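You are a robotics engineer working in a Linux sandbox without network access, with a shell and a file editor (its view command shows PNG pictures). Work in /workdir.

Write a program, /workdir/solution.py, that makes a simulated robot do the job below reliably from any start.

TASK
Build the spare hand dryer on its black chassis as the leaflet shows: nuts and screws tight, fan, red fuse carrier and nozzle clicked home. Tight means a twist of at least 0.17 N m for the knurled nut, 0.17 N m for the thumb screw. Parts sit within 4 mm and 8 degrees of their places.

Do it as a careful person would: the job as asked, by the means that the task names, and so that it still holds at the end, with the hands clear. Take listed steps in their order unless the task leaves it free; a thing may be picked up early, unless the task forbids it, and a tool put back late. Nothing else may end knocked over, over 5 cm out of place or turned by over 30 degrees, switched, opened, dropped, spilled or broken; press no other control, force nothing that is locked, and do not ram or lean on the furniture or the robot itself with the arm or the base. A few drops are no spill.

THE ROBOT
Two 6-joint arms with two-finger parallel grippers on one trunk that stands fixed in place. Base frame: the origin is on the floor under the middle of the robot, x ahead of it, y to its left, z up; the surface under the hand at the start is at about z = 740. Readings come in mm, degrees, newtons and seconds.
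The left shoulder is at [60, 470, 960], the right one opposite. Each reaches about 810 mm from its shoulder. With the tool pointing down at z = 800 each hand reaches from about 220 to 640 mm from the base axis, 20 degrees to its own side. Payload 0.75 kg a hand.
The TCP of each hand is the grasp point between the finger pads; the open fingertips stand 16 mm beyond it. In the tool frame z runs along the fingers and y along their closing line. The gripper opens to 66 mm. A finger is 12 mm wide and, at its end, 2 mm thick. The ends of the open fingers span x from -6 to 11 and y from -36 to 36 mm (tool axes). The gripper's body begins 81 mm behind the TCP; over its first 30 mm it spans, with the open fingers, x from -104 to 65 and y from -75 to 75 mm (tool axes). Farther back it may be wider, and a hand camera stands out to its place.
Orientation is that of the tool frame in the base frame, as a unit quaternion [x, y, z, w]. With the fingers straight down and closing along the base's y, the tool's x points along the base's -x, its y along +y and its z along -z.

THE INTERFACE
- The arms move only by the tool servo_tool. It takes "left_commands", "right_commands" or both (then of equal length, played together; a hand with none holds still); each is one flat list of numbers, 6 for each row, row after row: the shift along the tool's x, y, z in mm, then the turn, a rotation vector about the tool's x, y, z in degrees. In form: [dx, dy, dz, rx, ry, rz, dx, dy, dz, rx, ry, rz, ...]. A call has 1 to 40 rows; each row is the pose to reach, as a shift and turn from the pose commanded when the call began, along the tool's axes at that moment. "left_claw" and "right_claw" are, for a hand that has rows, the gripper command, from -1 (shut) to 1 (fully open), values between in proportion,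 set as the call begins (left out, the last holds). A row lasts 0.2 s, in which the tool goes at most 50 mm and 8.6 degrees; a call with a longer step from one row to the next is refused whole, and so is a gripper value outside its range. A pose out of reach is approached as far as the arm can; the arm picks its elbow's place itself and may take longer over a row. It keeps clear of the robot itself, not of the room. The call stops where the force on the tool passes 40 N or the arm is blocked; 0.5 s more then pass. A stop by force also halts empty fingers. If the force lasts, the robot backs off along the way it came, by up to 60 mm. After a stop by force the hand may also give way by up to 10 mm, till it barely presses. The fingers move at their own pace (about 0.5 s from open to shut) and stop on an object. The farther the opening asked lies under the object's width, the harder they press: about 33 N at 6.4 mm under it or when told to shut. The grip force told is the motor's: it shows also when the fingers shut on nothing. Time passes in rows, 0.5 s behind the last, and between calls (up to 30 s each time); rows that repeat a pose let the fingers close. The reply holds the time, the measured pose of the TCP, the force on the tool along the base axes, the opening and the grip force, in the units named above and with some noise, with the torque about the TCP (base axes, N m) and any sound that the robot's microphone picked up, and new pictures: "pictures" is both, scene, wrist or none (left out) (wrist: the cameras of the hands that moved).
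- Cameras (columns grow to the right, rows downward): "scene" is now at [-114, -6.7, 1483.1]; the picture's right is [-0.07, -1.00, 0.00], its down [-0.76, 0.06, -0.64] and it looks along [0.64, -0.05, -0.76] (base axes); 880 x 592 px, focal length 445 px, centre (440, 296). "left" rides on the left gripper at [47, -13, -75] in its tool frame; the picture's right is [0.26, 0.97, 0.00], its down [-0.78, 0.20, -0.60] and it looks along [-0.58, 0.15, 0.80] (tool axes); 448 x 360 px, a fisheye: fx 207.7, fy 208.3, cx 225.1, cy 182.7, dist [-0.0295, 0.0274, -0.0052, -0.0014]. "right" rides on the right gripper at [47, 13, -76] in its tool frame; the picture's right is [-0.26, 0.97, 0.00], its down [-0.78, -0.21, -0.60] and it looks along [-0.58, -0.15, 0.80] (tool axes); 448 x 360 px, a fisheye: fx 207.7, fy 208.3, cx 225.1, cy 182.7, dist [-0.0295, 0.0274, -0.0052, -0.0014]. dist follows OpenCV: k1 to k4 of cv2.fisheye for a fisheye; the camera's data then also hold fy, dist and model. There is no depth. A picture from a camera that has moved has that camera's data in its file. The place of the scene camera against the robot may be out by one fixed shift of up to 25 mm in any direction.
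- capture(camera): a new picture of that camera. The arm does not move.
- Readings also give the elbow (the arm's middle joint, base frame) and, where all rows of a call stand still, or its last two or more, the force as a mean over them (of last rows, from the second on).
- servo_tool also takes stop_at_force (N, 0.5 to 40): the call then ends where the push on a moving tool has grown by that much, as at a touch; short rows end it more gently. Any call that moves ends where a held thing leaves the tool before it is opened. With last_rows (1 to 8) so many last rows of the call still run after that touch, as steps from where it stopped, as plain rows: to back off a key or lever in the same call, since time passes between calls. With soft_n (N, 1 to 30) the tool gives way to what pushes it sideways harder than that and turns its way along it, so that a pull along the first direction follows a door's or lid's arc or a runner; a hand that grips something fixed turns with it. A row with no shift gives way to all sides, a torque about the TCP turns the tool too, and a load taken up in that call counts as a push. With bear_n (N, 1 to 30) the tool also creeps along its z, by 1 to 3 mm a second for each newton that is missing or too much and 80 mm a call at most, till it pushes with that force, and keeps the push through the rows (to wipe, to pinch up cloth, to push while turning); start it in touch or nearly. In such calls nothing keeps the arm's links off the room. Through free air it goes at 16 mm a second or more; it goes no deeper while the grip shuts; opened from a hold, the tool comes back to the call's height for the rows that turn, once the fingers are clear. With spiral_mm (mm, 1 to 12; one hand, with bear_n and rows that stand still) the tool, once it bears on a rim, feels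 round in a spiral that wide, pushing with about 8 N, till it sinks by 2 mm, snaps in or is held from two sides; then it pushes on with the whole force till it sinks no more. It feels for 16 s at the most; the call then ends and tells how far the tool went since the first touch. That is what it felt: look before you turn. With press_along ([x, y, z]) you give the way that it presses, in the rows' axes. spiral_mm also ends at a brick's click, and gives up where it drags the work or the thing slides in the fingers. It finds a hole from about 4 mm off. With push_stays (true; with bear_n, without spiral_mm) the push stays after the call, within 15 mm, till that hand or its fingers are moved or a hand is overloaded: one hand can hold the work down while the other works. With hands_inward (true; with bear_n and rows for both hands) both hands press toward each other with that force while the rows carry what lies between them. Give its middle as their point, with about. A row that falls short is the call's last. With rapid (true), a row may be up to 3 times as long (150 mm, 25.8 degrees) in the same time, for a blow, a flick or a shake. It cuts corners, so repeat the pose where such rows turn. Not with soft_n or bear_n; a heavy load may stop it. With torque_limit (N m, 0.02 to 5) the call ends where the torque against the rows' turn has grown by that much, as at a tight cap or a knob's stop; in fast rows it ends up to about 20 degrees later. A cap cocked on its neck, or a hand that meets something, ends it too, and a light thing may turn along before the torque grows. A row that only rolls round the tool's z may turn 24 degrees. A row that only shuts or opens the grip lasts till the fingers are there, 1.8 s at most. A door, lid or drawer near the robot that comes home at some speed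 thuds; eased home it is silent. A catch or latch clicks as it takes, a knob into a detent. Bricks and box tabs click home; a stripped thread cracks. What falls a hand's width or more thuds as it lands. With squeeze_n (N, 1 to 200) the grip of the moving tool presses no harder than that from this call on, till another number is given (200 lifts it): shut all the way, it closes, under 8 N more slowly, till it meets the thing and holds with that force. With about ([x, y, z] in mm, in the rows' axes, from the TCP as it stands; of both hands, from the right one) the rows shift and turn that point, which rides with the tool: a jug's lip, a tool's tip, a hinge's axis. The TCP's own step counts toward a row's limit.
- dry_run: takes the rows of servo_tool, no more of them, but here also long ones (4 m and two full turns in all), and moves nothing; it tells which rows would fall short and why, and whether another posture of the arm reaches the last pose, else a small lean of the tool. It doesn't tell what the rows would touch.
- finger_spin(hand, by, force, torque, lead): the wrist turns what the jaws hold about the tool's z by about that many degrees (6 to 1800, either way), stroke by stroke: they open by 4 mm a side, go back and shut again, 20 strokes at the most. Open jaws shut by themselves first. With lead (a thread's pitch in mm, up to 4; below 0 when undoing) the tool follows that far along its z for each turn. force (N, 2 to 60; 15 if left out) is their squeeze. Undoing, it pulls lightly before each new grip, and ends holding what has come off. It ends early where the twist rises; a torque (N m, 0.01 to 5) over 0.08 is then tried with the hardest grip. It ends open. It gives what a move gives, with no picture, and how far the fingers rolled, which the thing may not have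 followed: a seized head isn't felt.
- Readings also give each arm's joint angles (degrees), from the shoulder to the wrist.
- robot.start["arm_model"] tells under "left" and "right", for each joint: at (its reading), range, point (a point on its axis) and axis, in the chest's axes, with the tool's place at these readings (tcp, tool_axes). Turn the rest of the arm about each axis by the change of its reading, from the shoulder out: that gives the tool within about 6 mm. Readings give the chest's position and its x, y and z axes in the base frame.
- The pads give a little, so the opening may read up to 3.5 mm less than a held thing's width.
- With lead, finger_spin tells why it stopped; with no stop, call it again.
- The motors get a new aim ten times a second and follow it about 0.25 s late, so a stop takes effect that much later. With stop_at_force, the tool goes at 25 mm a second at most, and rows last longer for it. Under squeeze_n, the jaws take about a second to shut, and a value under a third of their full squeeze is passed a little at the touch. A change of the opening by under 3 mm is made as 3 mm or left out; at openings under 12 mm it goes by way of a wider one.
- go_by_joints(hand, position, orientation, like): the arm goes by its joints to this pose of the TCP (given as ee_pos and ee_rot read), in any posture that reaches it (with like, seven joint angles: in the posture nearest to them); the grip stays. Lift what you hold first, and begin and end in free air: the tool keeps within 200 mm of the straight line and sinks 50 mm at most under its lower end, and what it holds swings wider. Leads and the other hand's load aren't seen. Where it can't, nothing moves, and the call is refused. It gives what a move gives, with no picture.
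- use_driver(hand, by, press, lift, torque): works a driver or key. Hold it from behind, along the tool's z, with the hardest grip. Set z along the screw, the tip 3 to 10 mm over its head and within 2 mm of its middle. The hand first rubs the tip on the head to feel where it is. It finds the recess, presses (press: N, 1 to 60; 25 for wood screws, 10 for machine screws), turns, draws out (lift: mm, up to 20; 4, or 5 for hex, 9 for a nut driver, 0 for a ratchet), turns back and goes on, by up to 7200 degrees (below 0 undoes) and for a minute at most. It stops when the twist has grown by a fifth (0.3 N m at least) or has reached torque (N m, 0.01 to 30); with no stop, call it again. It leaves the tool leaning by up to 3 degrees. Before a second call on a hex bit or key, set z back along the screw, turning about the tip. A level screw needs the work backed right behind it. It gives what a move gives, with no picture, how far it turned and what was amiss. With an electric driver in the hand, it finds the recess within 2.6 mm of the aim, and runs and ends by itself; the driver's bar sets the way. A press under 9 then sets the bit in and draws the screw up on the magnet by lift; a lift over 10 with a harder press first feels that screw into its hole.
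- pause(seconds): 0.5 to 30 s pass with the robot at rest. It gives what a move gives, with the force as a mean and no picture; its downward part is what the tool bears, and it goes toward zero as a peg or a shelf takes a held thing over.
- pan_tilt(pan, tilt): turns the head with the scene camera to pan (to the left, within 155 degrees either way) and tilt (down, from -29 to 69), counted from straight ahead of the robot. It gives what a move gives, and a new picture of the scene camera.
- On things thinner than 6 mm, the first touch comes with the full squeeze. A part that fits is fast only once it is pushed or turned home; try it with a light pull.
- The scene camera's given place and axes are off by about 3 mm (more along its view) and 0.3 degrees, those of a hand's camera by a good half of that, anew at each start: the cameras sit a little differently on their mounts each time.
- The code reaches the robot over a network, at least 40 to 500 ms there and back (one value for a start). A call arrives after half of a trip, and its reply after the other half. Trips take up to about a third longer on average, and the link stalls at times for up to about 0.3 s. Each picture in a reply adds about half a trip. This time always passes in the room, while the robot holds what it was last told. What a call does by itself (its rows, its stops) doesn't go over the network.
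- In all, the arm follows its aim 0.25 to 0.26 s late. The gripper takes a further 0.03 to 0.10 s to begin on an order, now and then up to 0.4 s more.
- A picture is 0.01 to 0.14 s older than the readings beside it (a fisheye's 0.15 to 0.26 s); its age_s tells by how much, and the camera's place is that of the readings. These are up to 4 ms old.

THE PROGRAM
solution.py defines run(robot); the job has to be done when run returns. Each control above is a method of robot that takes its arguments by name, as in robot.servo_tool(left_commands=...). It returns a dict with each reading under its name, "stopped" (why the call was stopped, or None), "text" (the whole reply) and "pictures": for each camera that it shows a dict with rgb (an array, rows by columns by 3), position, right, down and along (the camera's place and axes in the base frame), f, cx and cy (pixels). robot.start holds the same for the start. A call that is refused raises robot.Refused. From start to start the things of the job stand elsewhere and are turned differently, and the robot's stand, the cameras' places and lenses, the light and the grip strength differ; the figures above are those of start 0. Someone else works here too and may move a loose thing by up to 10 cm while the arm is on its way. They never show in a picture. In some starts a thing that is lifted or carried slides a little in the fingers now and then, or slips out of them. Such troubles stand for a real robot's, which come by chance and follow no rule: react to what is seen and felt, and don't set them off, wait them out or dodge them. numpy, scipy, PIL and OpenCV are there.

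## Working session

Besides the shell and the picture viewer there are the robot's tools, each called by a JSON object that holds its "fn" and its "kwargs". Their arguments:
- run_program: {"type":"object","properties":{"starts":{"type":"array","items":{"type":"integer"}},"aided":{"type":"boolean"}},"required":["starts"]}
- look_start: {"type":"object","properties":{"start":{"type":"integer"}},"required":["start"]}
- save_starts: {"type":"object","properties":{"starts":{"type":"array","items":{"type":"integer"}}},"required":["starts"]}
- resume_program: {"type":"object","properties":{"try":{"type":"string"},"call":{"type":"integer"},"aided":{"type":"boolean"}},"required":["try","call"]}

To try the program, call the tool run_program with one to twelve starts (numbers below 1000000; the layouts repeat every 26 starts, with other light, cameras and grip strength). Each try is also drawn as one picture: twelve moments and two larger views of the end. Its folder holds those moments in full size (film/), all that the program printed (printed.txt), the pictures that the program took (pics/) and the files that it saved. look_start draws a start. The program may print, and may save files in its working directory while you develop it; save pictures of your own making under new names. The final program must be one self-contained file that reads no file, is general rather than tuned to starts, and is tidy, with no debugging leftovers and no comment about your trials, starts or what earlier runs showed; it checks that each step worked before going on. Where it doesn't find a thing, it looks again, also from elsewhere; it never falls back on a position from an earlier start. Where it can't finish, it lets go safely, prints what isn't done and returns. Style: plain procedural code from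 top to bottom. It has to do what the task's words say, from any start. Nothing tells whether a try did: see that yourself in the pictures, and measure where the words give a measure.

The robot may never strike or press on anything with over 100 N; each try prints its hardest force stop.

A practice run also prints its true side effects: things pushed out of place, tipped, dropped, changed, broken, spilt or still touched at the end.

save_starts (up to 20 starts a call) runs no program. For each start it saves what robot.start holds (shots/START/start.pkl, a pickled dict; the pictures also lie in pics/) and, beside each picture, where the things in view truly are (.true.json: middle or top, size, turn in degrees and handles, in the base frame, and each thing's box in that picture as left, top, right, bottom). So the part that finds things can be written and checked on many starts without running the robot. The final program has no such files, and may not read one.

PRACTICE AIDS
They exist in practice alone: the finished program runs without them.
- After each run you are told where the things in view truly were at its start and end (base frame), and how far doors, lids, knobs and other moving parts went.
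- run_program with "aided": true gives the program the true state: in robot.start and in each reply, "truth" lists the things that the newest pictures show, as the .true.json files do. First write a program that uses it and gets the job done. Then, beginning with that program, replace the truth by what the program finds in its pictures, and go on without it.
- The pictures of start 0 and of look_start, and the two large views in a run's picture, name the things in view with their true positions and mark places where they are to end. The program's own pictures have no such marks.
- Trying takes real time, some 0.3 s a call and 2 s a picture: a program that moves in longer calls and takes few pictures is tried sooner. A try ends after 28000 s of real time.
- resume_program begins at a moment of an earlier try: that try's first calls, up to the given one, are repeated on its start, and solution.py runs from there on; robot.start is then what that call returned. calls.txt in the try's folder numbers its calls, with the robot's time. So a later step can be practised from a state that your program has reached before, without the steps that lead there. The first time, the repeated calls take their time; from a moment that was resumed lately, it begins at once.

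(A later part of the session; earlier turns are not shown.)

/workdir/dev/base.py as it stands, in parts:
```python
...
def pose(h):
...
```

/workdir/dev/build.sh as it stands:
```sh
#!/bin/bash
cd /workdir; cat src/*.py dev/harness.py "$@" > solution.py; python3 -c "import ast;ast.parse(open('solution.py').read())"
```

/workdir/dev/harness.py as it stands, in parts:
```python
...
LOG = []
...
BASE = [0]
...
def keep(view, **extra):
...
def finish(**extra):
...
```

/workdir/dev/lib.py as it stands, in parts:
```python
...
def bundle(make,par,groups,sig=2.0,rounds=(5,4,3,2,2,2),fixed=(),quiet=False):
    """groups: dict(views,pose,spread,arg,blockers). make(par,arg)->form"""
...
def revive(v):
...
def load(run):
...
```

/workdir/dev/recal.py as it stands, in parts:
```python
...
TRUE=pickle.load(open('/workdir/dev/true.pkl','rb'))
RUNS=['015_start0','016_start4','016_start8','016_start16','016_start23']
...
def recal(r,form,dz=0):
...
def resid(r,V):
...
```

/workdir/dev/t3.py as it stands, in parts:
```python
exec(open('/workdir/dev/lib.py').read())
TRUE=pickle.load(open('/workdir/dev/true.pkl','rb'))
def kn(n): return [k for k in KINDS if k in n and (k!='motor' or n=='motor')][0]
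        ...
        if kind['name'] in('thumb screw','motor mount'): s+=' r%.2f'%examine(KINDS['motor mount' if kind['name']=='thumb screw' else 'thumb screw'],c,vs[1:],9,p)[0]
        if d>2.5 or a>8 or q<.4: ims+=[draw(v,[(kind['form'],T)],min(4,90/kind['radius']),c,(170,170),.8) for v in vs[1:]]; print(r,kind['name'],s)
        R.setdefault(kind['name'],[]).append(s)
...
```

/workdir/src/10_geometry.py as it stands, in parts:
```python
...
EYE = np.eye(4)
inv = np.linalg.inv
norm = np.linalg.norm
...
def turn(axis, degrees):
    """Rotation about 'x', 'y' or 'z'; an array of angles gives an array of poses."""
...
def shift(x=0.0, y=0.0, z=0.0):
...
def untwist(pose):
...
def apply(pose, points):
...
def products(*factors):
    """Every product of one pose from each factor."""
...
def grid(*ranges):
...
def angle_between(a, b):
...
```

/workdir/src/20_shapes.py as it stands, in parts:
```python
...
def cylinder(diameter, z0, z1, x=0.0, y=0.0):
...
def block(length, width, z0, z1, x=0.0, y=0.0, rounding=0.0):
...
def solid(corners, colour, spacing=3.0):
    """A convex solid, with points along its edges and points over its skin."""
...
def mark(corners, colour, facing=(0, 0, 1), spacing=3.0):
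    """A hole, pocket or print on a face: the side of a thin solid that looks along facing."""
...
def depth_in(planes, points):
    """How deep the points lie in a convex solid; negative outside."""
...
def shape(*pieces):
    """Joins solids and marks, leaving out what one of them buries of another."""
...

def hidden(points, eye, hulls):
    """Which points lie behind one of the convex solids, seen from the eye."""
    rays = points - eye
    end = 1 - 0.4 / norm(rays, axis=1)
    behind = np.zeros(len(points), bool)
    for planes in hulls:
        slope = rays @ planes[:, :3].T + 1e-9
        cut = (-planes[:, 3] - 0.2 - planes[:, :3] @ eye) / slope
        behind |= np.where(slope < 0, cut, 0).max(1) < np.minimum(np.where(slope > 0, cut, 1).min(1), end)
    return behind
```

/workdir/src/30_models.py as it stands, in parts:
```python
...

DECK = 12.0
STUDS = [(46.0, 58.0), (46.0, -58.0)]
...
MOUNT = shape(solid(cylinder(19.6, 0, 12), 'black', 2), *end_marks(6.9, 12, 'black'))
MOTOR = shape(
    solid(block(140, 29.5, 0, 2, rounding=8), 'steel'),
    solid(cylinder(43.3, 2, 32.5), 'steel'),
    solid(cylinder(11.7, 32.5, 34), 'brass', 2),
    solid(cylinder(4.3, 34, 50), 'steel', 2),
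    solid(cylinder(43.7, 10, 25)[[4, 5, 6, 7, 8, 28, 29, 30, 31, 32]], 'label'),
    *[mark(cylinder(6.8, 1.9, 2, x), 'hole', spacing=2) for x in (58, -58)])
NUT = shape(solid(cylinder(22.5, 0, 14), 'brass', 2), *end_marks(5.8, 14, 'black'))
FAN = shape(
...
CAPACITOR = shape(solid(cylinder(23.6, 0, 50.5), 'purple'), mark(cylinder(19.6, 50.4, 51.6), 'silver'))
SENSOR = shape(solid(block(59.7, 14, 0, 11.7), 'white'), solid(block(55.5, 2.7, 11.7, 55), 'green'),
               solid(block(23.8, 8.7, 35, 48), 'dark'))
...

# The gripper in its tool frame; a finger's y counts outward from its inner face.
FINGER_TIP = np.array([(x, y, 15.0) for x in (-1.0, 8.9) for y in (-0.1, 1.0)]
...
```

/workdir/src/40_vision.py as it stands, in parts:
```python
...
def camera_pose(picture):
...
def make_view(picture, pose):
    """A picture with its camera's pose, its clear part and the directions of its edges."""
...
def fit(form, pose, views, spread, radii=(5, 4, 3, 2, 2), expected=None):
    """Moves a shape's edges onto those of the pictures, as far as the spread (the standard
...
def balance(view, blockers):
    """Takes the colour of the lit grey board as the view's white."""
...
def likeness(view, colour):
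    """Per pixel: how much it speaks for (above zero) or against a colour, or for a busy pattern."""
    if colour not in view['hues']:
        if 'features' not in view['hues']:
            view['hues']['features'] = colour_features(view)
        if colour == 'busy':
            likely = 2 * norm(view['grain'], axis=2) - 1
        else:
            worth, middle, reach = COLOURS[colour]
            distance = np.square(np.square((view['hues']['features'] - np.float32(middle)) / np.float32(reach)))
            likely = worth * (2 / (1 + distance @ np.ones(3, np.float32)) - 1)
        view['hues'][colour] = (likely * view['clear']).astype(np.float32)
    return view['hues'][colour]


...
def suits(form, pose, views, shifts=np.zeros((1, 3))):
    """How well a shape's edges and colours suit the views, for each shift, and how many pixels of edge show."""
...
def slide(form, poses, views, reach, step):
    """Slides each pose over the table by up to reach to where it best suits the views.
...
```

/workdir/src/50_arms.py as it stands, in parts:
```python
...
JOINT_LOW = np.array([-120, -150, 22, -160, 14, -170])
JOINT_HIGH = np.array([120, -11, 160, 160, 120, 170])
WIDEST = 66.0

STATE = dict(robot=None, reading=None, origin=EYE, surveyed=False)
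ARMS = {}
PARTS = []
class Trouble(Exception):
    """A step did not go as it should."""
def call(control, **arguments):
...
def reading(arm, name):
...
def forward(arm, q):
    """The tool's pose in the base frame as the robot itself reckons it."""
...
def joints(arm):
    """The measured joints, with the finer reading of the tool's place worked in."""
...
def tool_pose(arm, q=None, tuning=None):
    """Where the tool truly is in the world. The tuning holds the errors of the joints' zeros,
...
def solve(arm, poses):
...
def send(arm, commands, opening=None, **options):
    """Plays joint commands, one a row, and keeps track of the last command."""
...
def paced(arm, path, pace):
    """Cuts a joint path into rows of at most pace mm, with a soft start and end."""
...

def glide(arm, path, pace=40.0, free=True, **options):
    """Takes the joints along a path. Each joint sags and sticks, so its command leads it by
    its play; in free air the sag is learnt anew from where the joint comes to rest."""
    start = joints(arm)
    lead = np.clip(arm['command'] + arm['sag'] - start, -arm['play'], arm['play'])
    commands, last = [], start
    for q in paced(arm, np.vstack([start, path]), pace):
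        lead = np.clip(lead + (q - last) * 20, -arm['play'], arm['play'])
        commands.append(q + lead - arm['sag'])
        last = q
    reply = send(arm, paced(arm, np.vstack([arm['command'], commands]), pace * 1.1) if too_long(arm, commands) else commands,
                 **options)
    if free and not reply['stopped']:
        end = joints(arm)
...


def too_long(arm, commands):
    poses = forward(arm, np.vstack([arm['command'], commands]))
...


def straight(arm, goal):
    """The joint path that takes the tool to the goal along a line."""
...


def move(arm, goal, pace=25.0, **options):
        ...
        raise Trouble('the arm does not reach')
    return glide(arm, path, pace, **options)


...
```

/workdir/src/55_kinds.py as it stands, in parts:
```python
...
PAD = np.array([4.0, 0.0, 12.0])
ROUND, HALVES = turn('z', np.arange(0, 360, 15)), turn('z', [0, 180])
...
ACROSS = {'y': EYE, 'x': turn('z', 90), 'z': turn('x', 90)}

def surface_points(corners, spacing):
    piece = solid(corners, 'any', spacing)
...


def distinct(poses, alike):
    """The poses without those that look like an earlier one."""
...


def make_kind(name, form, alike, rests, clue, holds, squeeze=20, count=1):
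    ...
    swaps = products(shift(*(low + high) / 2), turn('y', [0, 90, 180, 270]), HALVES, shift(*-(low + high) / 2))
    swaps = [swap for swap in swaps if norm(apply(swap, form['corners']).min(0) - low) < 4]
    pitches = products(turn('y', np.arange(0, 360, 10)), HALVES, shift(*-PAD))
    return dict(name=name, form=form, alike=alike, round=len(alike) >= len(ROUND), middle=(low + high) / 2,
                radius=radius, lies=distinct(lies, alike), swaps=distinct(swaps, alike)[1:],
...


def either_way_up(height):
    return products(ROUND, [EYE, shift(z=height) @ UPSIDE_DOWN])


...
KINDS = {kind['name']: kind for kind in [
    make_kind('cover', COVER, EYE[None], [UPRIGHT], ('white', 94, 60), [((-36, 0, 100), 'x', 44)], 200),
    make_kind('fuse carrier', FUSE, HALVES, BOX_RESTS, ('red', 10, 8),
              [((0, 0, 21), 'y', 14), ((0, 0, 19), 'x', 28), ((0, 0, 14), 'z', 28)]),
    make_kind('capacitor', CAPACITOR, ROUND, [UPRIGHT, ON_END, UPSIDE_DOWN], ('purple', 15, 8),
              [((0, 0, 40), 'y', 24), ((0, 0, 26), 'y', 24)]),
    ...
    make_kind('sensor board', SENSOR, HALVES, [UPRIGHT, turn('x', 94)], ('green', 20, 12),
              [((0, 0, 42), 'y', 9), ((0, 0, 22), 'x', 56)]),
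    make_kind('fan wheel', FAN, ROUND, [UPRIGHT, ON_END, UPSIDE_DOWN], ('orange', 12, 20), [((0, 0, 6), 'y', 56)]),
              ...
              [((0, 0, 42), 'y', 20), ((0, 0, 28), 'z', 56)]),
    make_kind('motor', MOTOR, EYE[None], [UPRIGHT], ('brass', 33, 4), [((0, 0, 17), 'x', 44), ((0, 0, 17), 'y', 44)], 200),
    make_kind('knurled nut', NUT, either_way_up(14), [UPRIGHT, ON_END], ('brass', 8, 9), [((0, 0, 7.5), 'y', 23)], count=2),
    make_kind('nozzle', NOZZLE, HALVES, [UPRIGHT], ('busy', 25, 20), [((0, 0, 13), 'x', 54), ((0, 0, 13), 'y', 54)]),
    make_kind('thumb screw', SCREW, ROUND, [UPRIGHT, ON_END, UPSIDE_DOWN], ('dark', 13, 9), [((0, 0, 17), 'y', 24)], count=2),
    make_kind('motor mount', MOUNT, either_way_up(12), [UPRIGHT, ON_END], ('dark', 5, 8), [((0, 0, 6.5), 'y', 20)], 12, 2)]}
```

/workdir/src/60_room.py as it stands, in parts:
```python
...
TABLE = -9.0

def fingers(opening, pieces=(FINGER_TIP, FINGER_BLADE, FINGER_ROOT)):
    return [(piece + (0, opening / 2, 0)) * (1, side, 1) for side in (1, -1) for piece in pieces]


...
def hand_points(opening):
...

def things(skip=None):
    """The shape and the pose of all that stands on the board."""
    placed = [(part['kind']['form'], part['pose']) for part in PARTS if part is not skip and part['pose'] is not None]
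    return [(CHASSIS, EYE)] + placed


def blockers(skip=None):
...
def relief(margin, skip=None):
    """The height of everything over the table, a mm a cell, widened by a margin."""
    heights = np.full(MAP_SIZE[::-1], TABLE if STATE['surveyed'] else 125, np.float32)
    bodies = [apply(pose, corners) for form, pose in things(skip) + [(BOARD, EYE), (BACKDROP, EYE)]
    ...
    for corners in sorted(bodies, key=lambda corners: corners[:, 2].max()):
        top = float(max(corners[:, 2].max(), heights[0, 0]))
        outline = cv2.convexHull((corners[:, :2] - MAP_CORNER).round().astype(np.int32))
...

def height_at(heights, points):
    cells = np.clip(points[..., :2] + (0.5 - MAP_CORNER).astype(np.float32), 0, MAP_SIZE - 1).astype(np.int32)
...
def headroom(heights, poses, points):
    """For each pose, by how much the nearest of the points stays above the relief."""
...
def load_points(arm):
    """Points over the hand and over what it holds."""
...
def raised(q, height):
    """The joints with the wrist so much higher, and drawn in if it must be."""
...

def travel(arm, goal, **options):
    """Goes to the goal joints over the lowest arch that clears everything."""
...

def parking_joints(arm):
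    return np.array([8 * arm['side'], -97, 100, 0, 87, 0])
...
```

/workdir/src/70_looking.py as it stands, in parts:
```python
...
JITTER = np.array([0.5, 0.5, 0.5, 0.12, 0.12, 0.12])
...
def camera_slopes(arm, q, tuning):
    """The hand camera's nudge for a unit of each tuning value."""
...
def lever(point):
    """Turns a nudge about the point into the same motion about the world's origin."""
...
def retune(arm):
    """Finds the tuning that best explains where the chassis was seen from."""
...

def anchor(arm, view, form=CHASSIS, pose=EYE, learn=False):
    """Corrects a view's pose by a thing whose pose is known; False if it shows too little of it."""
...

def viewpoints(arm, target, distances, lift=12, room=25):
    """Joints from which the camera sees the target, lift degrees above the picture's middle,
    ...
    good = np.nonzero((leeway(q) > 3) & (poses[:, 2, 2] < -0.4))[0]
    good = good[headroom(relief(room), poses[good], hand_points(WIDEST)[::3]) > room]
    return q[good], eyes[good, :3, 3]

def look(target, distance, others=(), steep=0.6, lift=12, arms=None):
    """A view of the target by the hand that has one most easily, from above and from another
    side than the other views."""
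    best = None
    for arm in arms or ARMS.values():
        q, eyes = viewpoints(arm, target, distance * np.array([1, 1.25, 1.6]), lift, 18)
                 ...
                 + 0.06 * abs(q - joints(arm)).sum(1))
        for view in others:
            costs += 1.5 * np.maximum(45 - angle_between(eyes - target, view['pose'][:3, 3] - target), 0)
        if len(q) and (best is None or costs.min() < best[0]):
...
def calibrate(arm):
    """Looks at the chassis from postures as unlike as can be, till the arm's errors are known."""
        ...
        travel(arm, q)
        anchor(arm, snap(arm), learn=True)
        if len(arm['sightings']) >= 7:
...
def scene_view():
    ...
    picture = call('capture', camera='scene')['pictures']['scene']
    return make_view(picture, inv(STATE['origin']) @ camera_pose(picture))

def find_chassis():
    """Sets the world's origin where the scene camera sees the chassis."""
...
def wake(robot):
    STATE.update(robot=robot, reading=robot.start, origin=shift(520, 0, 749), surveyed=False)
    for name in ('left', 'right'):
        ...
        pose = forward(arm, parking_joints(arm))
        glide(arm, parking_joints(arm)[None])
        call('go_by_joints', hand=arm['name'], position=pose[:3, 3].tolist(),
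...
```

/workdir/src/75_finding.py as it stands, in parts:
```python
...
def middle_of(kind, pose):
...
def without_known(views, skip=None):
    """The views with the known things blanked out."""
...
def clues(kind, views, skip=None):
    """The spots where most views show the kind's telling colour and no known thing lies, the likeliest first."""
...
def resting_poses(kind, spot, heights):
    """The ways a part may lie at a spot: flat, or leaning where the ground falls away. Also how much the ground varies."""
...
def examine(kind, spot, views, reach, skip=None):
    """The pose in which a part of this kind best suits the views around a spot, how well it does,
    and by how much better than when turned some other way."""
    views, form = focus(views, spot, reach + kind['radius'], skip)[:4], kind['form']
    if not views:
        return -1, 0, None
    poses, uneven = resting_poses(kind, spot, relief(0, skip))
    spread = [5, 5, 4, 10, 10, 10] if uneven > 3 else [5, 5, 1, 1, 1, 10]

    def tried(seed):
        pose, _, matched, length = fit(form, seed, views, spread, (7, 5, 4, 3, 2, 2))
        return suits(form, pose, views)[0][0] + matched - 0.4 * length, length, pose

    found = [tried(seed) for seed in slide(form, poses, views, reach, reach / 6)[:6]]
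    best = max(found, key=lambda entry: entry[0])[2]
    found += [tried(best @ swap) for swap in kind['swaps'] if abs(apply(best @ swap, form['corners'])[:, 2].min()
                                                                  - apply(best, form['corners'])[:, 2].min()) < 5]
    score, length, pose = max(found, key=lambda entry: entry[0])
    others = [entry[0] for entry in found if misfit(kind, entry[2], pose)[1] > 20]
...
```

```bash
cd /workdir; python3 - <<'E'
s=open('src/30_models.py').read()
a=s.index('DECK = 12.0'); b=s.index('BOARD = ')
s=s[:a]+'''DECK = 15.3
STUDS = [(46.0, 58.0), (46.0, -58.0)]
POSTS = [(86.0, 69.0), (-86.0, -69.0)]
CHASSIS = shape(
    solid(block(200.3, 170.4, 1.1, DECK, rounding=10), 'black', 5),
    *[solid(cylinder(4.6, DECK, 43, *stud), 'steel', 4) for stud in STUDS],
    *[solid(cylinder(12, DECK, 92, *post), 'steel', 4) for post in POSTS],
    mark(block(23.7, 73.7, DECK - 0.1, DECK, -32.2, 0), 'black'),
    mark(block(17.7, 63.7, DECK - 0.1, DECK, -76.2, 0), 'black'),
    mark(block(61.7, 19.7, DECK - 0.1, DECK, -28.2, -66), 'black'),
    mark(block(17.7, 31.7, DECK - 0.1, DECK, -68.2, 60), 'black'),
    mark(cylinder(27.7, DECK - 0.1, DECK, -14.2, 62), 'black'))
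'''+s[b:]
open('src/30_models.py','w').write(s)
E
cat > dev/mk5.py <<'E'
exec(open("/workdir/dev/recal.py").read().rsplit("if __name__",1)[0])
VV={}
for r in RUNS:
    VV[r]=recal(r,CHASSIS,4); o=resid(r,VV[r]); print(r,np.median(o,0))
    L=load(r)
    for v,w in zip(L['views'],VV[r]): v['pose']=w['pose']
    L['arms']=dict(ARMS); pickle.dump(L,open(f'/workdir/runs/{r}/log.pkl','wb'))
M={}
M['nozzle']=(lambda p,a: shape(solid(cylinder(p['d'],0,p['t']),'metal'),mark(cylinder(p['i'],p['t']-.1,p['t']),'black')),dict(d=53,t=26,i=46))
M['dryer cover']=(lambda p,a: shape(solid(block(p['l'],p['w'],p['b'],p['e'],rounding=p['r']),'white',6),solid(cylinder(p['d'],p['t'],p['c'],p['x']),'white'),mark(cylinder(p['i'],p['c']-.1,p['c'],p['x']),'black'),
   mark(block(p['wl'],p['ww'],p['t']-.1,p['t'],p['wx'],rounding=2),'black'),*[mark(cylinder(p['h'],p['t']-.1,p['t'],s*p['hx'],s*p['hy']),'black',spacing=2) for s in(1,-1)]),dict(l=209,w=179,b=0,e=89,t=91.5,c=105,r=12,d=44,x=-36,i=38,wl=12,ww=28,wx=-80,h=7,hx=86,hy=69))
M['motor']=(lambda p,a: shape(solid(block(p['l'],p['w'],0,p['s'],rounding=p['r']),'metal'),solid(cylinder(p['d'],p['s'],p['t']),'metal'),solid(cylinder(p['b'],p['t'],p['bt']),'brass',2),solid(cylinder(p['sh'],p['bt'],p['top']),'metal',2),
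   *[mark(cylinder(p['h'],p['s']-.1,p['s'],s*p['x']),'metal',spacing=2) for s in(1,-1)]),dict(l=140,w=29,s=3,r=8,d=44,t=34,b=12,bt=35.5,sh=4.5,h=6.5,x=58,top=50))
M['thumb screw']=(lambda p,a: shape(solid(cylinder(p['d'],p['z'],p['t']),'dark',2),solid(cylinder(p['s'],0,p['z']),'metal',2)),dict(d=23.5,z=11,s=5,t=23))
M['sensor board']=(lambda p,a: shape(solid(block(p['l'],p['w'],0,p['f']),'white'),solid(block(p['bl'],p['bw'],p['f'],p['t']),'green'),solid(block(p['cl'],p['cw'],p['z0'],p['z1']),'dark')),dict(l=60,w=14,f=12,bl=56,bw=3,t=55,cl=24,cw=9,z0=35,z1=48))
for name,(mk,par) in M.items():
    G=[]
    for r in RUNS:
        for n,T,t in TRUE[r]:
            if n==name and not t['tilt']:
                vs=[v for v in VV[r] if v['tag']=='close' and v['thing']==t]; c=np.array(t['centre'])-vs[0]['O']
                G.append(dict(views=vs,pose=shift(c[0],c[1],t['foot_top_z'][0]-749)@turn('z',np.degrees(np.arctan2(T[1,0],T[0,0]))),spread=np.array([1.5,1.5,.05,.05,.05,1])))
    print(name,end=' '); bundle(mk,par,G,rounds=(5,4,3,3,2,2,2),sig=3)
E
python3 dev/mk5.py
```

```text
015_start0 [ 0.47 -0.02 -0.19]
016_start4 [-0.07 -0.03 -0.28]
016_start8 [ 0.71 -0.23 -0.15]
016_start16 [-0.02  0.01 -0.46]
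016_start23 [-0.45 -0.56 -0.1 ]
nozzle {'d': 53.3, 't': 26.08, 'i': 46.52} match [0.53 0.63 0.7 ]
dryer cover {'l': 207.79, 'w': 177.56, 'b': -1.72, 'e': 88.14, 't': 91.34, 'c': 106.86, 'r': 12.05, 'd': 44.8, 'x': -36.09, 'i': 37.11, 'wl': 11.21, 'ww': 28.68, 'wx': -80.26, 'h': 7.45, 'hx': 86.04, 'hy': 69.12} match [0.69 0.78 0.78]
motor {'l': 139.32, 'w': 29.48, 's': 3.59, 'r': 8.11, 'd': 42.08, 't': 33.75, 'b': 11.36, 'bt': 35.14, 'sh': 4.27, 'h': 6.62, 'x': 58.07, 'top': 49.24} match [0.62 0.64 0.71]
thumb screw {'d': 24.28, 'z': 10.72, 's': 4.46, 't': 21.74} match [0.65 0.78 0.89]
sensor board {'l': 59.71, 'w': 13.83, 'f': 12.69, 'bl': 55.4, 'bw': 2.77, 't': 54.66, 'cl': 23.89, 'cw': 8.92, 'z0': 36.29, 'z1': 49.48} match [0.71 0.75 0.77]
```

```bash
cd /workdir; python3 - <<'E'
s=open('src/30_models.py').read()
a=s.index('MOTOR = shape('); b=s.index('NUT = ')
s=s[:a]+'''MOTOR = shape(
    solid(block(139.5, 29.5, 0, 3.2, rounding=8), 'steel'),
    solid(cylinder(42.8, 3.2, 33.7), 'steel'),
    solid(cylinder(11.5, 33.7, 35.1), 'brass', 2),
    solid(cylinder(4.3, 35.1, 49.4), 'steel', 2),
    solid(cylinder(43.2, 12, 27)[[4, 5, 6, 7, 8, 28, 29, 30, 31, 32]], 'label'),
    *[mark(cylinder(6.7, 3.1, 3.2, x), 'hole', spacing=2) for x in (58, -58)])
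'''+s[b:]
a=s.index('SENSOR = shape('); b=s.index('# The gripper in')
s=s[:a]+'''SENSOR = shape(solid(block(59.7, 13.9, 0, 12.4), 'white'), solid(block(55.5, 2.7, 12.4, 54.8), 'green'),
               solid(block(23.9, 8.9, 36, 49.2), 'dark'))
COVER = shape(
    solid(block(208, 177.8, 0, 88.6, rounding=12), 'white', 6),
    solid(cylinder(44.8, 91.6, 107, -36), 'white'),
    mark(cylinder(37.3, 106.9, 107, -36), 'black'),
    mark(block(11.3, 28.8, 91.5, 91.6, -80.3, rounding=2), 'black'),
    *[mark(cylinder(7.4, 91.5, 91.6, *post), 'black', spacing=2) for post in POSTS])
SCREW = shape(solid(cylinder(24, 10.8, 22.2), 'dark', 2), solid(cylinder(5, 0, 10.8), 'steel', 2))
NOZZLE = shape(solid(cylinder(53.3, 0, 26), 'chrome'),
               *[mark(block(2 * np.sqrt(23.2 ** 2 - y ** 2), 3.7, 25.9, 26, 0, y), 'black') for y in np.arange(-3.5, 4) * 5.9])

'''+s[b:]
open('src/30_models.py','w').write(s)
s=open('src/40_vision.py').read()
s=s.replace("""        view['hues'][colour] = (likely""","""            if colour != 'white':
                likely = np.maximum(likely, worth * np.clip(view['hues']['features'][..., 0] * 8 - 1.8, -1, 0))
        view['hues'][colour] = (likely""").replace("against a colour, or for a busy pattern.","against a colour, or for a busy pattern.\n    Glare speaks against none.")
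open('src/40_vision.py','w').write(s)
s=open('src/75_finding.py').read()
s=s.replace("""    poses, uneven = resting_poses(kind, spot, relief(0, skip))
""","""    heights = relief(0, skip)
    poses, uneven = resting_poses(kind, spot, heights)
""").replace("""        return suits(form, pose, views)[0][0] + matched - 0.4 * length, length, pose
""","""        afloat = np.clip(headroom(heights, pose[None], kind['points'])[0] / 3 - 1, 0, 1)
        return suits(form, pose, views)[0][0] + matched - (0.4 + afloat) * length, length, pose
""").replace("reach / 6)[:6]]","reach / 6)[:5 if kind['radius'] > 20 else 10]]")
a=s.index("    found += [tried(best @ swap)"); b=s.index("    score, length, pose = max")
s=s[:a]+"    found += [tried(best @ swap) for swap in kind['swaps']]\n"+s[b:]
s=s.replace("skip)[:4], kind","skip)[:5], kind")
open('src/75_finding.py','w').write(s)
s=open('src/55_kinds.py').read()
s=s.replace("""    swaps = [swap for swap in swaps if norm(apply(swap, form['corners']).min(0) - low) < 4]
""","""    swaps = [swap for swap in swaps if norm(apply(swap, form['corners']).min(0) - low) < 4
             and abs(np.array(rests)[:, 2, 2] - swap[2, 2]).min() < 0.1]
""")
open('src/55_kinds.py','w').write(s)
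import pickle,numpy as np
T=pickle.load(open('dev/true.pkl','rb'))
for r in T:
    for n,P,t in T[r]: P[2,3]+=1
pickle.dump(T,open('dev/true.pkl','wb'))
E
sed -i 's/d>2.5 or a>8 or q<.4/d>3.5 or a>8 or q<.5/' dev/t3.py; python3 dev/t3.py 015_start0 016_start4 016_start8 016_start16 016_start23
```

```text
015_start0 motor 0.49/0.14
015_start0 cover 0.90/0.34 !6,0(t0)
016_start4 knurled nut 1.32/0.69 !4,43(t31)
016_start4 thumb screw 1.20/0.53 !4,1(t0) r0.41
016_start4 thumb screw 1.02/0.07 !4,130(t90) r0.46
016_start4 motor 0.43/0.06 !1,180(t0)
016_start4 cover 0.94/0.39 !6,0(t0)
016_start8 motor mount 0.98/0.64 !3,48(t35) r0.40
016_start8 capacitor 1.55/0.27 !3,179(t90)
016_start8 heater cassette 1.44/0.00 !3,180(t0)
016_start8 cover 0.80/0.38 !6,0(t0)
016_start16 thumb screw 1.21/0.64 !4,2(t0) r0.27
016_start16 cover 1.04/0.45 !6,0(t0)
016_start23 knurled nut 0.97/0.58 !1,76(t39)
016_start23 cover 0.67/0.40 !6,0(t0)
```

View /workdir/pics/m.png

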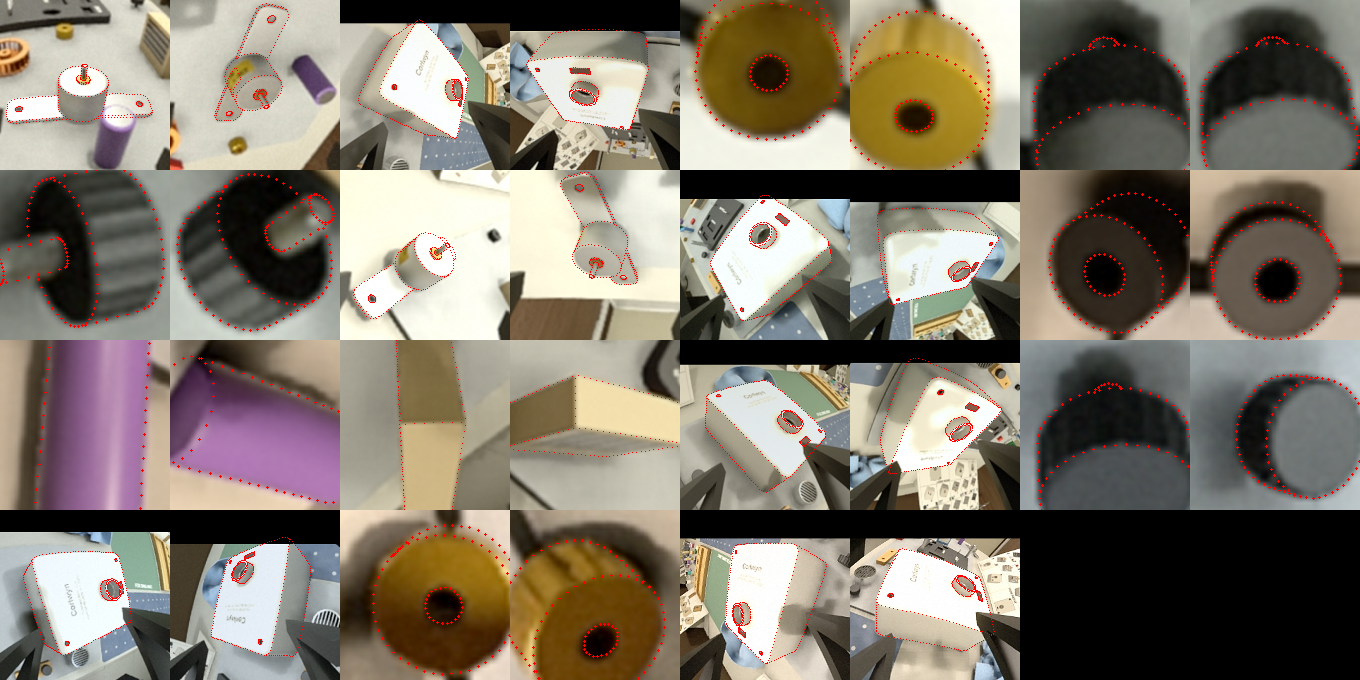

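```bash
cd /workdir; python3 - <<'E'
# hand points move next to the models
s=open('src/60_room.py').read()
a=s.index('def fingers('); b=s.index('def things(')
hand=s[a:b]; s=s[:a]+s[b:]
k=open('src/55_kinds.py').read()
a=k.index('def surface_points'); b=k.index('def distinct'); sp=k[a:b]; k=k[:a]+k[b:]
sh=open('src/20_shapes.py').read().replace('def hidden(',sp+'def hidden('); open('src/20_shapes.py','w').write(sh)
m=open('src/30_models.py').read()+'\n\n'+hand.rstrip()+'\n'; open('src/30_models.py','w').write(m)
a=k.index("    pitches = products"); b=k.index("def either_way_up")
k=k[:a]+'''    grips, widths = [], []
    for point, axis, width in holds:
        tools = products(shift(*point), ACROSS[axis], turn('y', np.arange(0, 360, 10)), HALVES, shift(*-PAD))
        hand = apply(tools, hand_points(width + 5))
        clear = np.max([depth_in(hull, hand).max(1) for hull in form['hulls']], 0) < -1.5
        grips, widths = grips + list(tools[clear]), widths + [width] * clear.sum()
    return dict(name=name, form=form, alike=alike, round=len(alike) >= len(ROUND), middle=(low + high) / 2,
                radius=radius, lies=distinct(lies, alike), swaps=distinct(swaps, alike)[1:], clue=clue,
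                points=np.vstack([surface_points(corners, 3 + radius / 8) for corners in form['solids']]),
                grips=np.array(grips), widths=np.array(widths), squeeze=squeeze, count=count)


'''+k[b:]
k=k.replace("('white', 94, 60), [((-36, 0, 100), 'x', 44)]","('white', 92, 60), [((-36, 0, 98.5), 'x', 45)]").replace("[((0, 0, 42), 'y', 9),","[((0, 0, 43), 'y', 9),").replace("(0, 0, 17), 'x', 44), ((0, 0, 17), 'y', 44)","(0, 0, 18), 'x', 44), ((0, 0, 18), 'y', 44)").replace("((0, 0, 17), 'y', 24)","((0, 0, 16.5), 'y', 24)")
open('src/55_kinds.py','w').write(k)

s=s.replace("return [(CHASSIS, EYE)] + placed","return [(CHASSIS, STATE['chassis'])] + placed")
a=s.index('def travel('); b=s.index('def parking_joints')
s=s[:a]+'''def column(arm, q, heights, points):
    """The joint path straight up from q till the points are clear of the relief."""
    pose = tool_pose(arm, q)
    rise = max(0, 8 - headroom(heights, pose[None], points)[0])
    path = solve(arm, shift(z=np.linspace(0, rise, int(rise / 8) + 2)) @ pose)
    return np.clip(path, JOINT_LOW - 6, JOINT_HIGH + 4)


def travel(arm, goal, **options):
    """Goes to the goal joints: straight up out of what is near, over the lowest arch that clears
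    everything, and straight down."""
    heights, points = relief(12, arm['held']), load_points(arm)
    up, down = column(arm, joints(arm), heights, points), column(arm, goal, heights, points)[::-1]
    best = None
    for rise, drop in sorted(grid(*[[0, 30, 70, 120, 190, 270]] * 2), key=sum):
        corners = [up[-1], raised(up[-1], rise), raised(down[0], drop), down[0]]
        path = np.vstack([np.linspace(a, b, int(abs(a - b).max() / 1.5) + 2) for a, b in zip(corners, corners[1:])])
        rooms = headroom(heights, tool_pose(arm, path), points)
        room = rooms.min() - np.clip(min(rooms[0], rooms[-1]), 4, 25)
        if best is None or room > best[0] + 1:
            best = room, path
        if room > -3:
            break
    pace = 40 if arm['held'] is None else 30
    if abs(down[0] - down[-1]).max() < 0.5:
        reply = glide(arm, [(up, 15), (best[1], pace)], **options)
    else:
        reply = glide(arm, [(up, 15), (best[1], pace)], **options)
        if not reply['stopped']:
            reply = glide(arm, [(down, 12)])
    if reply['stopped']:
        raise Trouble('the arm was stopped on its way: ' + reply['stopped'])


def resume_command(arm):
    """Gives the arm, in free air, a command that is exactly known again."""
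    q = joints(arm) - arm['sag'] * 0
    pose = forward(arm, q)
    call('go_by_joints', hand=arm['name'], position=pose[:3, 3].tolist(),
         orientation=Rotation.from_matrix(pose[:3, :3]).as_quat().tolist(), like=reading(arm, 'joint angles').tolist())
    arm.update(command=q, sag=joints(arm) - q)


'''+s[b:]
s=s.replace("""    if abs(down[0] - down[-1]).max() < 0.5:
        reply = glide(arm, [(up, 15), (best[1], pace)], **options)
    else:
        reply = glide(arm, [(up, 15), (best[1], pace)], **options)
        if not reply['stopped']:
            reply = glide(arm, [(down, 12)])
""","""    reply = glide(arm, [(up, 15), (best[1], pace)], **options)
    if abs(down[0] - down[-1]).max() > 0.2 and not reply['stopped']:
        reply = glide(arm, [(down, 12)])
""").replace("    pace = 40 if arm['held'] is None else 30\n    reply = glide(arm, [(up, 15), (best[1], pace)], **options)","    reply = glide(arm, [(up, 15), (best[1], 40 if arm['held'] is None else 30)], **options)").replace(" - arm['sag'] * 0","")
open('src/60_room.py','w').write(s)

s=open('src/50_arms.py').read()
s=s.replace("origin=EYE, surveyed=False","origin=EYE, chassis=EYE, surveyed=False")
a=s.index('def glide('); b=s.index("    if free and not reply")
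s=s[:a]+'''def glide(arm, legs, free=True, **options):
    """Takes the joints along paths, each at its pace. Each joint sags and sticks, so its command
    leads it by its play; in free air the sag is learnt anew from where the joint comes to rest."""
    start = joints(arm)
    lead = np.clip(arm['command'] + arm['sag'] - start, -arm['play'], arm['play'])
    commands, last = [arm['command']], start
    for path, pace in legs:
        if len(legs) > 1 and abs(path - last).max() < 0.05:
            continue
        for q in paced(arm, np.vstack([last, path]), pace):
            lead = np.clip(lead + (q - last) * 20, -arm['play'], arm['play'])
            commands += in_rows(arm, commands[-1], q + lead - arm['sag'])
            last = q
    reply = send(arm, commands[1:] or commands, **options)
'''+s[b:]
a=s.index('def too_long'); b=s.index('def straight')
s=s[:a]+'''def in_rows(arm, command, following):
    """A step from one command to the next, in as many rows as it takes."""
    step = untwist(inv(forward(arm, command)) @ forward(arm, following))
    return list(np.linspace(command, following, int(max(norm(step[:3]) / 48, norm(step[3:]) / 8.4)) + 2)[1:])


'''+s[b:]
s=s.replace("return glide(arm, path, pace, **options)","return glide(arm, [(path, pace)], **options)")
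open('src/50_arms.py','w').write(s)

s=open('src/70_looking.py').read()
s=s.replace("glide(arm, parking_joints(arm)[None])","glide(arm, [(parking_joints(arm)[None], 40)])")
s=s.replace("hand_points(WIDEST)[::3]) > room]","hand_points(WIDEST)[::2]) > room]")
s=s.replace('''def look(target, distance, others=(), steep=0.6, lift=12, arms=None):
    """A view of the target by the hand that has one most easily, from above and from another
    side than the other views."""
    best = None
    for arm in arms or ARMS.values():''','''def look(target, distance, others=(), steep=0.6, lift=12, skip=None):
    """A view of the target by the hand that has one most easily, from above and from another
    side than the other views."""
    best, hulls = None, blockers(skip)
    for arm in ARMS.values():''')
s=s.replace("""        for view in others:
""","""        for side in [(0, 0, 3), (9, 9, 3), (-9, -9, 3), (9, -9, 3), (-9, 9, 3)]:
            costs += 20 * hidden(eyes, target + side, hulls)
        for view in others:
""")
a=s.index('def anchor('); b=s.index('def viewpoints')
s=s[:a]+'''def spread_seen(arm, view, pose, looseness=2.0):
    """The covariance of the nudge by which a thing at this pose may seem off in a hand's view."""
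    slopes, carry = camera_slopes(arm, view['q'], arm['tuning']), lever(view['pose'][:3, 3] - pose[:3, 3])
    return carry @ (slopes @ arm['doubt'] @ slopes.T + np.diag((looseness * JITTER) ** 2)) @ carry.T


def learn_from(arm, view):
    """Mends the arm's tuning by where the view shows the chassis, if it shows enough of it."""
    spread, guess = spread_seen(arm, view, EYE, 1), EYE
    reach = min(3 * np.sqrt(spread.diagonal()[:2].max()), 60)
    if reach > 8:
        turns = products(shift(z=np.array([-15, 0, 15])), turn('z', [-6, -3, 0, 3, 6]))
        guess = slide(CHASSIS, turns, [view], reach, max(2, reach / 15))[0]
    radii = (8, 6, 5, 4, 3, 3, 2, 2) if reach > 8 else (5, 4, 3, 2, 2)
    seen, information, matched, length = fit(CHASSIS, guess, [view], spread, radii, EYE)
    if matched > max(150, 0.35 * length):
        camera = inv(seen) @ view['pose']
        carry = lever(camera[:3, 3])
        covariance = inv(carry.T @ information @ carry + 1e-6 * np.eye(6)) + np.diag(JITTER ** 2)
        arm['sightings'].append((view['q'], camera, inv(covariance)))
        retune(arm)


'''+s[b:]
s=s.replace("anchor(arm, snap(arm), learn=True)","learn_from(arm, snap(arm))").replace("origin=shift(520, 0, 749), surveyed","origin=shift(520, 0, 749), chassis=EYE, surveyed")
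s=s.replace('''    return make_view(picture, inv(STATE['origin']) @ camera_pose(picture))''','''    view = make_view(picture, inv(STATE['origin']) @ camera_pose(picture))
    balance(view, blockers())
    return view''')
open('src/70_looking.py','w').write(s)
E
cat >> src/75_finding.py <<'E'


def overview():
    """Views of the whole table: the scene camera's, and the hands' from above."""
    views = [scene_view()]
    base, base_pose = things()[-1 if is_covered() else 0]
    seen, _, matched, length = fit(base, base_pose, views, [4, 4, 4, 0.2, 0.2, 0.2])
    if matched > 0.4 * length:
        views[0]['pose'] = base_pose @ inv(seen) @ views[0]['pose']
    for x, y in [(60, -170), (60, -330), (-140, -330), (-140, -170), (-160, -30),
                 (-150, 110), (-140, 240), (-130, 380), (50, 380), (60, 260), (60, 140)]:
        views.append(look(np.array([x, y, 10.0]), 230, steep=1.5, lift=15))
    return views


def is_covered():
    return False


def guesses(kind, views, skip=None):
    """Poses where the views may show a part of this kind, the likeliest first."""
    views, found = without_known(views, skip), []
    for spot in clues(kind, views, skip)[:8]:
        if all(norm(spot[:2] - middle_of(kind, pose)[:2]) > 12 for _, pose in found):
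            quality, _, pose = examine(kind, spot, views, 6 + kind['radius'] / 3, skip)
            if quality > 0.1:
                found.append((quality, pose))
            if quality > SURE + 0.2:
                break
    return [pose for _, pose in sorted(found, key=lambda entry: -entry[0])]


def inspect(part, spot):
    """Looks closely at a spot from several sides, till it is clear how the part lies there, or that it does not."""
    kind, views = part['kind'], []
    while len(views) < 5:
        views.append(look(spot, 110 + 1.3 * kind['radius'], views, 0.15, 12 + kind['radius'] / 8, part))
        if len(views) > 1:
            quality, margin, pose = examine(kind, spot, views, 9 + kind['radius'] / 6, part)
            print('  inspect', kind['name'], spot.round(), len(views), round(quality, 2), round(margin, 2))
            if quality > SURE and margin > 0.12 or quality < 0.15 and len(views) > 2:
                break
    if quality < SURE - 0.1:
        return False
    if kind['name'] in RIVALS and examine(KINDS[RIVALS[kind['name']]], spot, views, 9, part)[0] > quality:
        return False
    part['pose'] = pose
    return True


def find(part, views):
    """Finds a part wherever the views hint at it; failing that, in new views."""
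    part['pose'] = None
    for _ in range(3):
        for pose in guesses(part['kind'], views or overview())[:4]:
            part['pose'] = pose
            if inspect(part, middle_of(part['kind'], pose)):
                return
            part['pose'] = None
        views = None
    raise Trouble('the %s is not to be found' % part['kind']['name'])


def take_stock():
    """Places every part roughly, so that the hands can go low, and then makes sure of each."""
    views = overview()
    for kind in KINDS.values():
        for _ in range(kind['count']):
            PARTS.append(dict(kind=kind, pose=next(iter(guesses(kind, views)), None), home=False))
    STATE['surveyed'] = all(part['pose'] is not None for part in PARTS if part['kind']['radius'] > 20)
    for part in sorted(PARTS, key=lambda part: 0 if part['pose'] is None else -part['pose'][1, 3]):
        if part['pose'] is None or not inspect(part, middle_of(part['kind'], part['pose'])):
            part['pose'] = None
    for part in PARTS:
        if part['pose'] is None:
            find(part, views)
    STATE['surveyed'] = True
E
sed -i "s/^SEARCH_X, SEARCH_Y = .*/&\nSURE = 0.45\nRIVALS = {'motor mount': 'thumb screw', 'thumb screw': 'motor mount'}/" src/75_finding.py
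cat >> dev/harness.py <<'E'
def checkpoint(name):
    os.makedirs('/workdir/ck', exist_ok=True)
    ps = [dict(p, kind=p['kind']['name']) for p in PARTS]
    arms = {n: dict(a, held=None if a['held'] is None else [p is a['held'] for p in PARTS].index(True)) for n, a in ARMS.items()}
    n = len(LOG) + BASE[0]; run = os.path.basename(os.getcwd())
    pickle.dump(dict(parts=ps, arms=arms, state={k: v for k, v in STATE.items() if k not in ('robot', 'reading')}, n=n, clock=STATE['reading']['clock'],
                     pos=STATE['reading']['left_ee_pos']), open('/workdir/ck/%s_%d.pkl' % (run, n), 'wb'))
    print('checkpoint', name, n, 'clock', STATE['reading']['clock'], 'cpu %.0f' % time.process_time())
def restore(robot, name):
    c = pickle.load(open('/workdir/ck/%s.pkl' % name, 'rb'))
    PARTS[:] = [dict(p, kind=KINDS[p['kind']]) for p in c['parts']]
    ARMS.update({n: dict(a, held=None if a['held'] is None else PARTS[a['held']]) for n, a in c['arms'].items()})
    STATE.update(c['state'], robot=robot, reading=robot.start); BASE[0] = c['n']
_snap = snap
def snap(arm):
    v = _snap(arm); keep(v, tag=sys._getframe(1).f_code.co_name, parts=[(p['kind']['name'], p['pose']) for p in PARTS], chassis=STATE['chassis'],
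                         held=arm['held'] and arm['held']['kind']['name'], hold=arm.get('hold')); return v
def named(n): return [p for p in PARTS if p['kind']['name'] == n]
E
cat > dev/x4.py <<'E'
def run(robot):
    try:
        wake(robot); find_chassis()
        for arm in ARMS.values(): calibrate(arm)
        checkpoint('calibrated')
        take_stock()
        checkpoint('stock')
        for p in PARTS: print(p['kind']['name'], middle_of(p['kind'],p['pose']).round(1), angle_between(p['pose'][:3,2],(0,0,1)).round())
    except Exception: traceback.print_exc(file=sys.stdout)
    finish()
E
dev/build.sh dev/x4.py; time python3 -c "
exec(open('/workdir/dev/lib.py').read())
print({k:(len(v['grips']),len(v['swaps'])) for k,v in KINDS.items()}, len(hand_points(30)))"
```

```text
{'cover': (24, 1), 'fuse carrier': (216, 3), 'capacitor': (144, 1), 'air filter': (216, 3), 'sensor board': (136, 2), 'fan wheel': (72, 1), 'screw holder': (72, 0), 'heater cassette': (144, 1), 'motor': (110, 1), 'knurled nut': (72, 0), 'nozzle': (144, 0), 'thumb screw': (72, 3), 'motor mount': (72, 0)} 1090
real	0m0.933s
user	0m1.026s
sys	0m0.108s
```

{"fn": "run_program", "kwargs": {"starts": [0]}}

```text
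start 0: the program ran to its end; ended at 301 s after 116 calls; force stops 0; side effects: none; picture: runs/017_start0/film.png
truly, at the start (base frame, mm): motor middle [508.0, 186.0, 774.0], turned -6.0 degrees; dryer cover middle [547.0, -397.0, 802.0], turned -13.0 degrees; heater cassette middle [395.0, 118.0, 777.0], turned -90.0 degrees; sensor board middle [463.0, 356.0, 746.0], turned 15.0 degrees; air filter middle [317.0, 250.0, 777.0], turned -29.0 degrees; capacitor middle [500.0, 246.0, 775.0], turned -152.0 degrees; motor mount middle [328.0, -167.0, 755.0], turned -133.0 degrees; motor mount middle [337.0, 8.0, 755.0], turned 116.0 degrees; fan wheel middle [575.0, 94.0, 758.0], turned 167.0 degrees; fuse carrier middle [646.0, 109.0, 756.0], turned 141.0 degrees; nozzle middle [360.0, -375.0, 762.0], turned -90.0 degrees; knurled nut middle [627.0, 201.0, 756.0], turned -52.0 degrees; thumb screw middle [348.0, -59.0, 760.0], turned -27.0 degrees; knurled nut middle [497.0, 47.0, 756.0], turned -100.0 degrees; thumb screw middle [360.0, -283.0, 764.0], turned 90.0 degrees; grey work board middle [485.0, -70.0, 751.0], turned -90.0 degrees
truly, at the end (base frame, mm): motor middle [508.0, 186.0, 774.0], turned -6.0 degrees; dryer cover middle [547.0, -397.0, 802.0], turned -13.0 degrees; heater cassette middle [395.0, 118.0, 777.0], turned -90.0 degrees; sensor board middle [463.0, 356.0, 746.0], turned 15.0 degrees; air filter middle [317.0, 250.0, 777.0], turned -29.0 degrees; capacitor middle [500.0, 246.0, 775.0], turned -152.0 degrees; motor mount middle [328.0, -167.0, 755.0], turned -133.0 degrees; motor mount middle [337.0, 8.0, 755.0], turned 116.0 degrees; fan wheel middle [575.0, 94.0, 758.0], turned 167.0 degrees; fuse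 carrier middle [646.0, 109.0, 756.0], turned 141.0 degrees; nozzle middle [360.0, -375.0, 762.0], turned -90.0 degrees; knurled nut middle [627.0, 201.0, 756.0], turned -52.0 degrees; thumb screw middle [348.0, -59.0, 760.0], turned -27.0 degrees; knurled nut middle [497.0, 47.0, 756.0], turned -100.0 degrees; thumb screw middle [360.0, -283.0, 764.0], turned 90.0 degrees; dryer chassis middle [520.0, -70.0, 795.0], turned -90.0 degrees
checkpoint calibrated 41 clock 148.5 cpu 3
Traceback (most recent call last):
  File "solution.py", line 1243, in run
    take_stock()
    ~~~~~~~~~~^^
  File "solution.py", line 1199, in take_stock
    find(part, views)
    ~~~~^^^^^^^^^^^^^
  File "solution.py", line 1184, in find
    raise Trouble('the %s is not to be found' % part['kind']['name'])
<run_path>.Trouble: the cover is not to be found
```

```bash
cd /workdir; cat > dev/a.py <<'E'
exec(open('/workdir/dev/lib.py').read())
L=load('017'); STATE['origin']=L['origin']; print([len(a['sightings']) for a in L['arms'].values()],len(L['views']))
vs=[revive(v) for v in L['views'] if v['tag']=='look'][:11]
w=without_known(vs); print([round(v['clear'].mean(),2) for v in w])
print(clues(KINDS['cover'],w)[:5]); print(relief(1).max(),relief(1).min())
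E
python3 dev/a.py
```

```text
[7, 7] 47
[np.float32(0.52), np.float32(0.58), np.float32(0.58), np.float32(0.52), np.float32(0.53), np.float32(0.5), np.float32(0.54), np.float32(0.57), np.float32(0.56), np.float32(0.55), np.float32(0.5)]
[]
340.0 125.0
```

```bash
cd /workdir; python3 - <<'E'
s=open('src/60_room.py').read()
s=s.replace("TABLE if STATE['surveyed'] else 125","TABLE").replace("top = float(max(corners[:, 2].max(), heights[0, 0]))","top = float(corners[:, 2].max())")
s=s.replace("def height_at(",'''def hazards(margin, skip=None):
    """The relief, filled up to the height of the tallest part that lies nobody knows where."""
    lost = [2 * min(part['kind']['radius'], 62) for part in PARTS if part['pose'] is None and part is not skip]
    return np.maximum(relief(margin, skip), np.float32(max(lost, default=TABLE) if PARTS else 125))


def height_at(''').replace("relief(12, arm['held'])","hazards(12, arm['held'])")
open('src/60_room.py','w').write(s)
s=open('src/70_looking.py').read().replace("headroom(relief(room)","headroom(hazards(room)").replace(", surveyed=False","")
open('src/70_looking.py','w').write(s)
s=open('src/50_arms.py').read().replace(", surveyed=False",""); open('src/50_arms.py','w').write(s)
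s=open('src/75_finding.py').read()
s=s.replace("    STATE['surveyed'] = all(part['pose'] is not None for part in PARTS if part['kind']['radius'] > 20)\n","").replace("    STATE['surveyed'] = True\n","")
open('src/75_finding.py','w').write(s)
E
cat > dev/x4.py <<'E'
def run(robot):
    try:
        restore(robot,'017_start0_41')
        take_stock()
        checkpoint('stock')
        for p in PARTS: print(p['kind']['name'], middle_of(p['kind'],p['pose']).round(1), angle_between(p['pose'][:3,2],(0,0,1)).round())
    except Exception: traceback.print_exc(file=sys.stdout)
    finish()
E
dev/build.sh dev/x4.py; ls ck; sed -n 38,44p runs/017_start0/calls.txt | cut -c1-150
```

```text
017_start0_41.pkl
38 137.5 s servo_tool
39 138.6 s servo_tool
40 147.4 s servo_tool
41 148.5 s servo_tool
42 153.2 s servo_tool
43 153.6 s capture
44 157.3 s servo_tool
```

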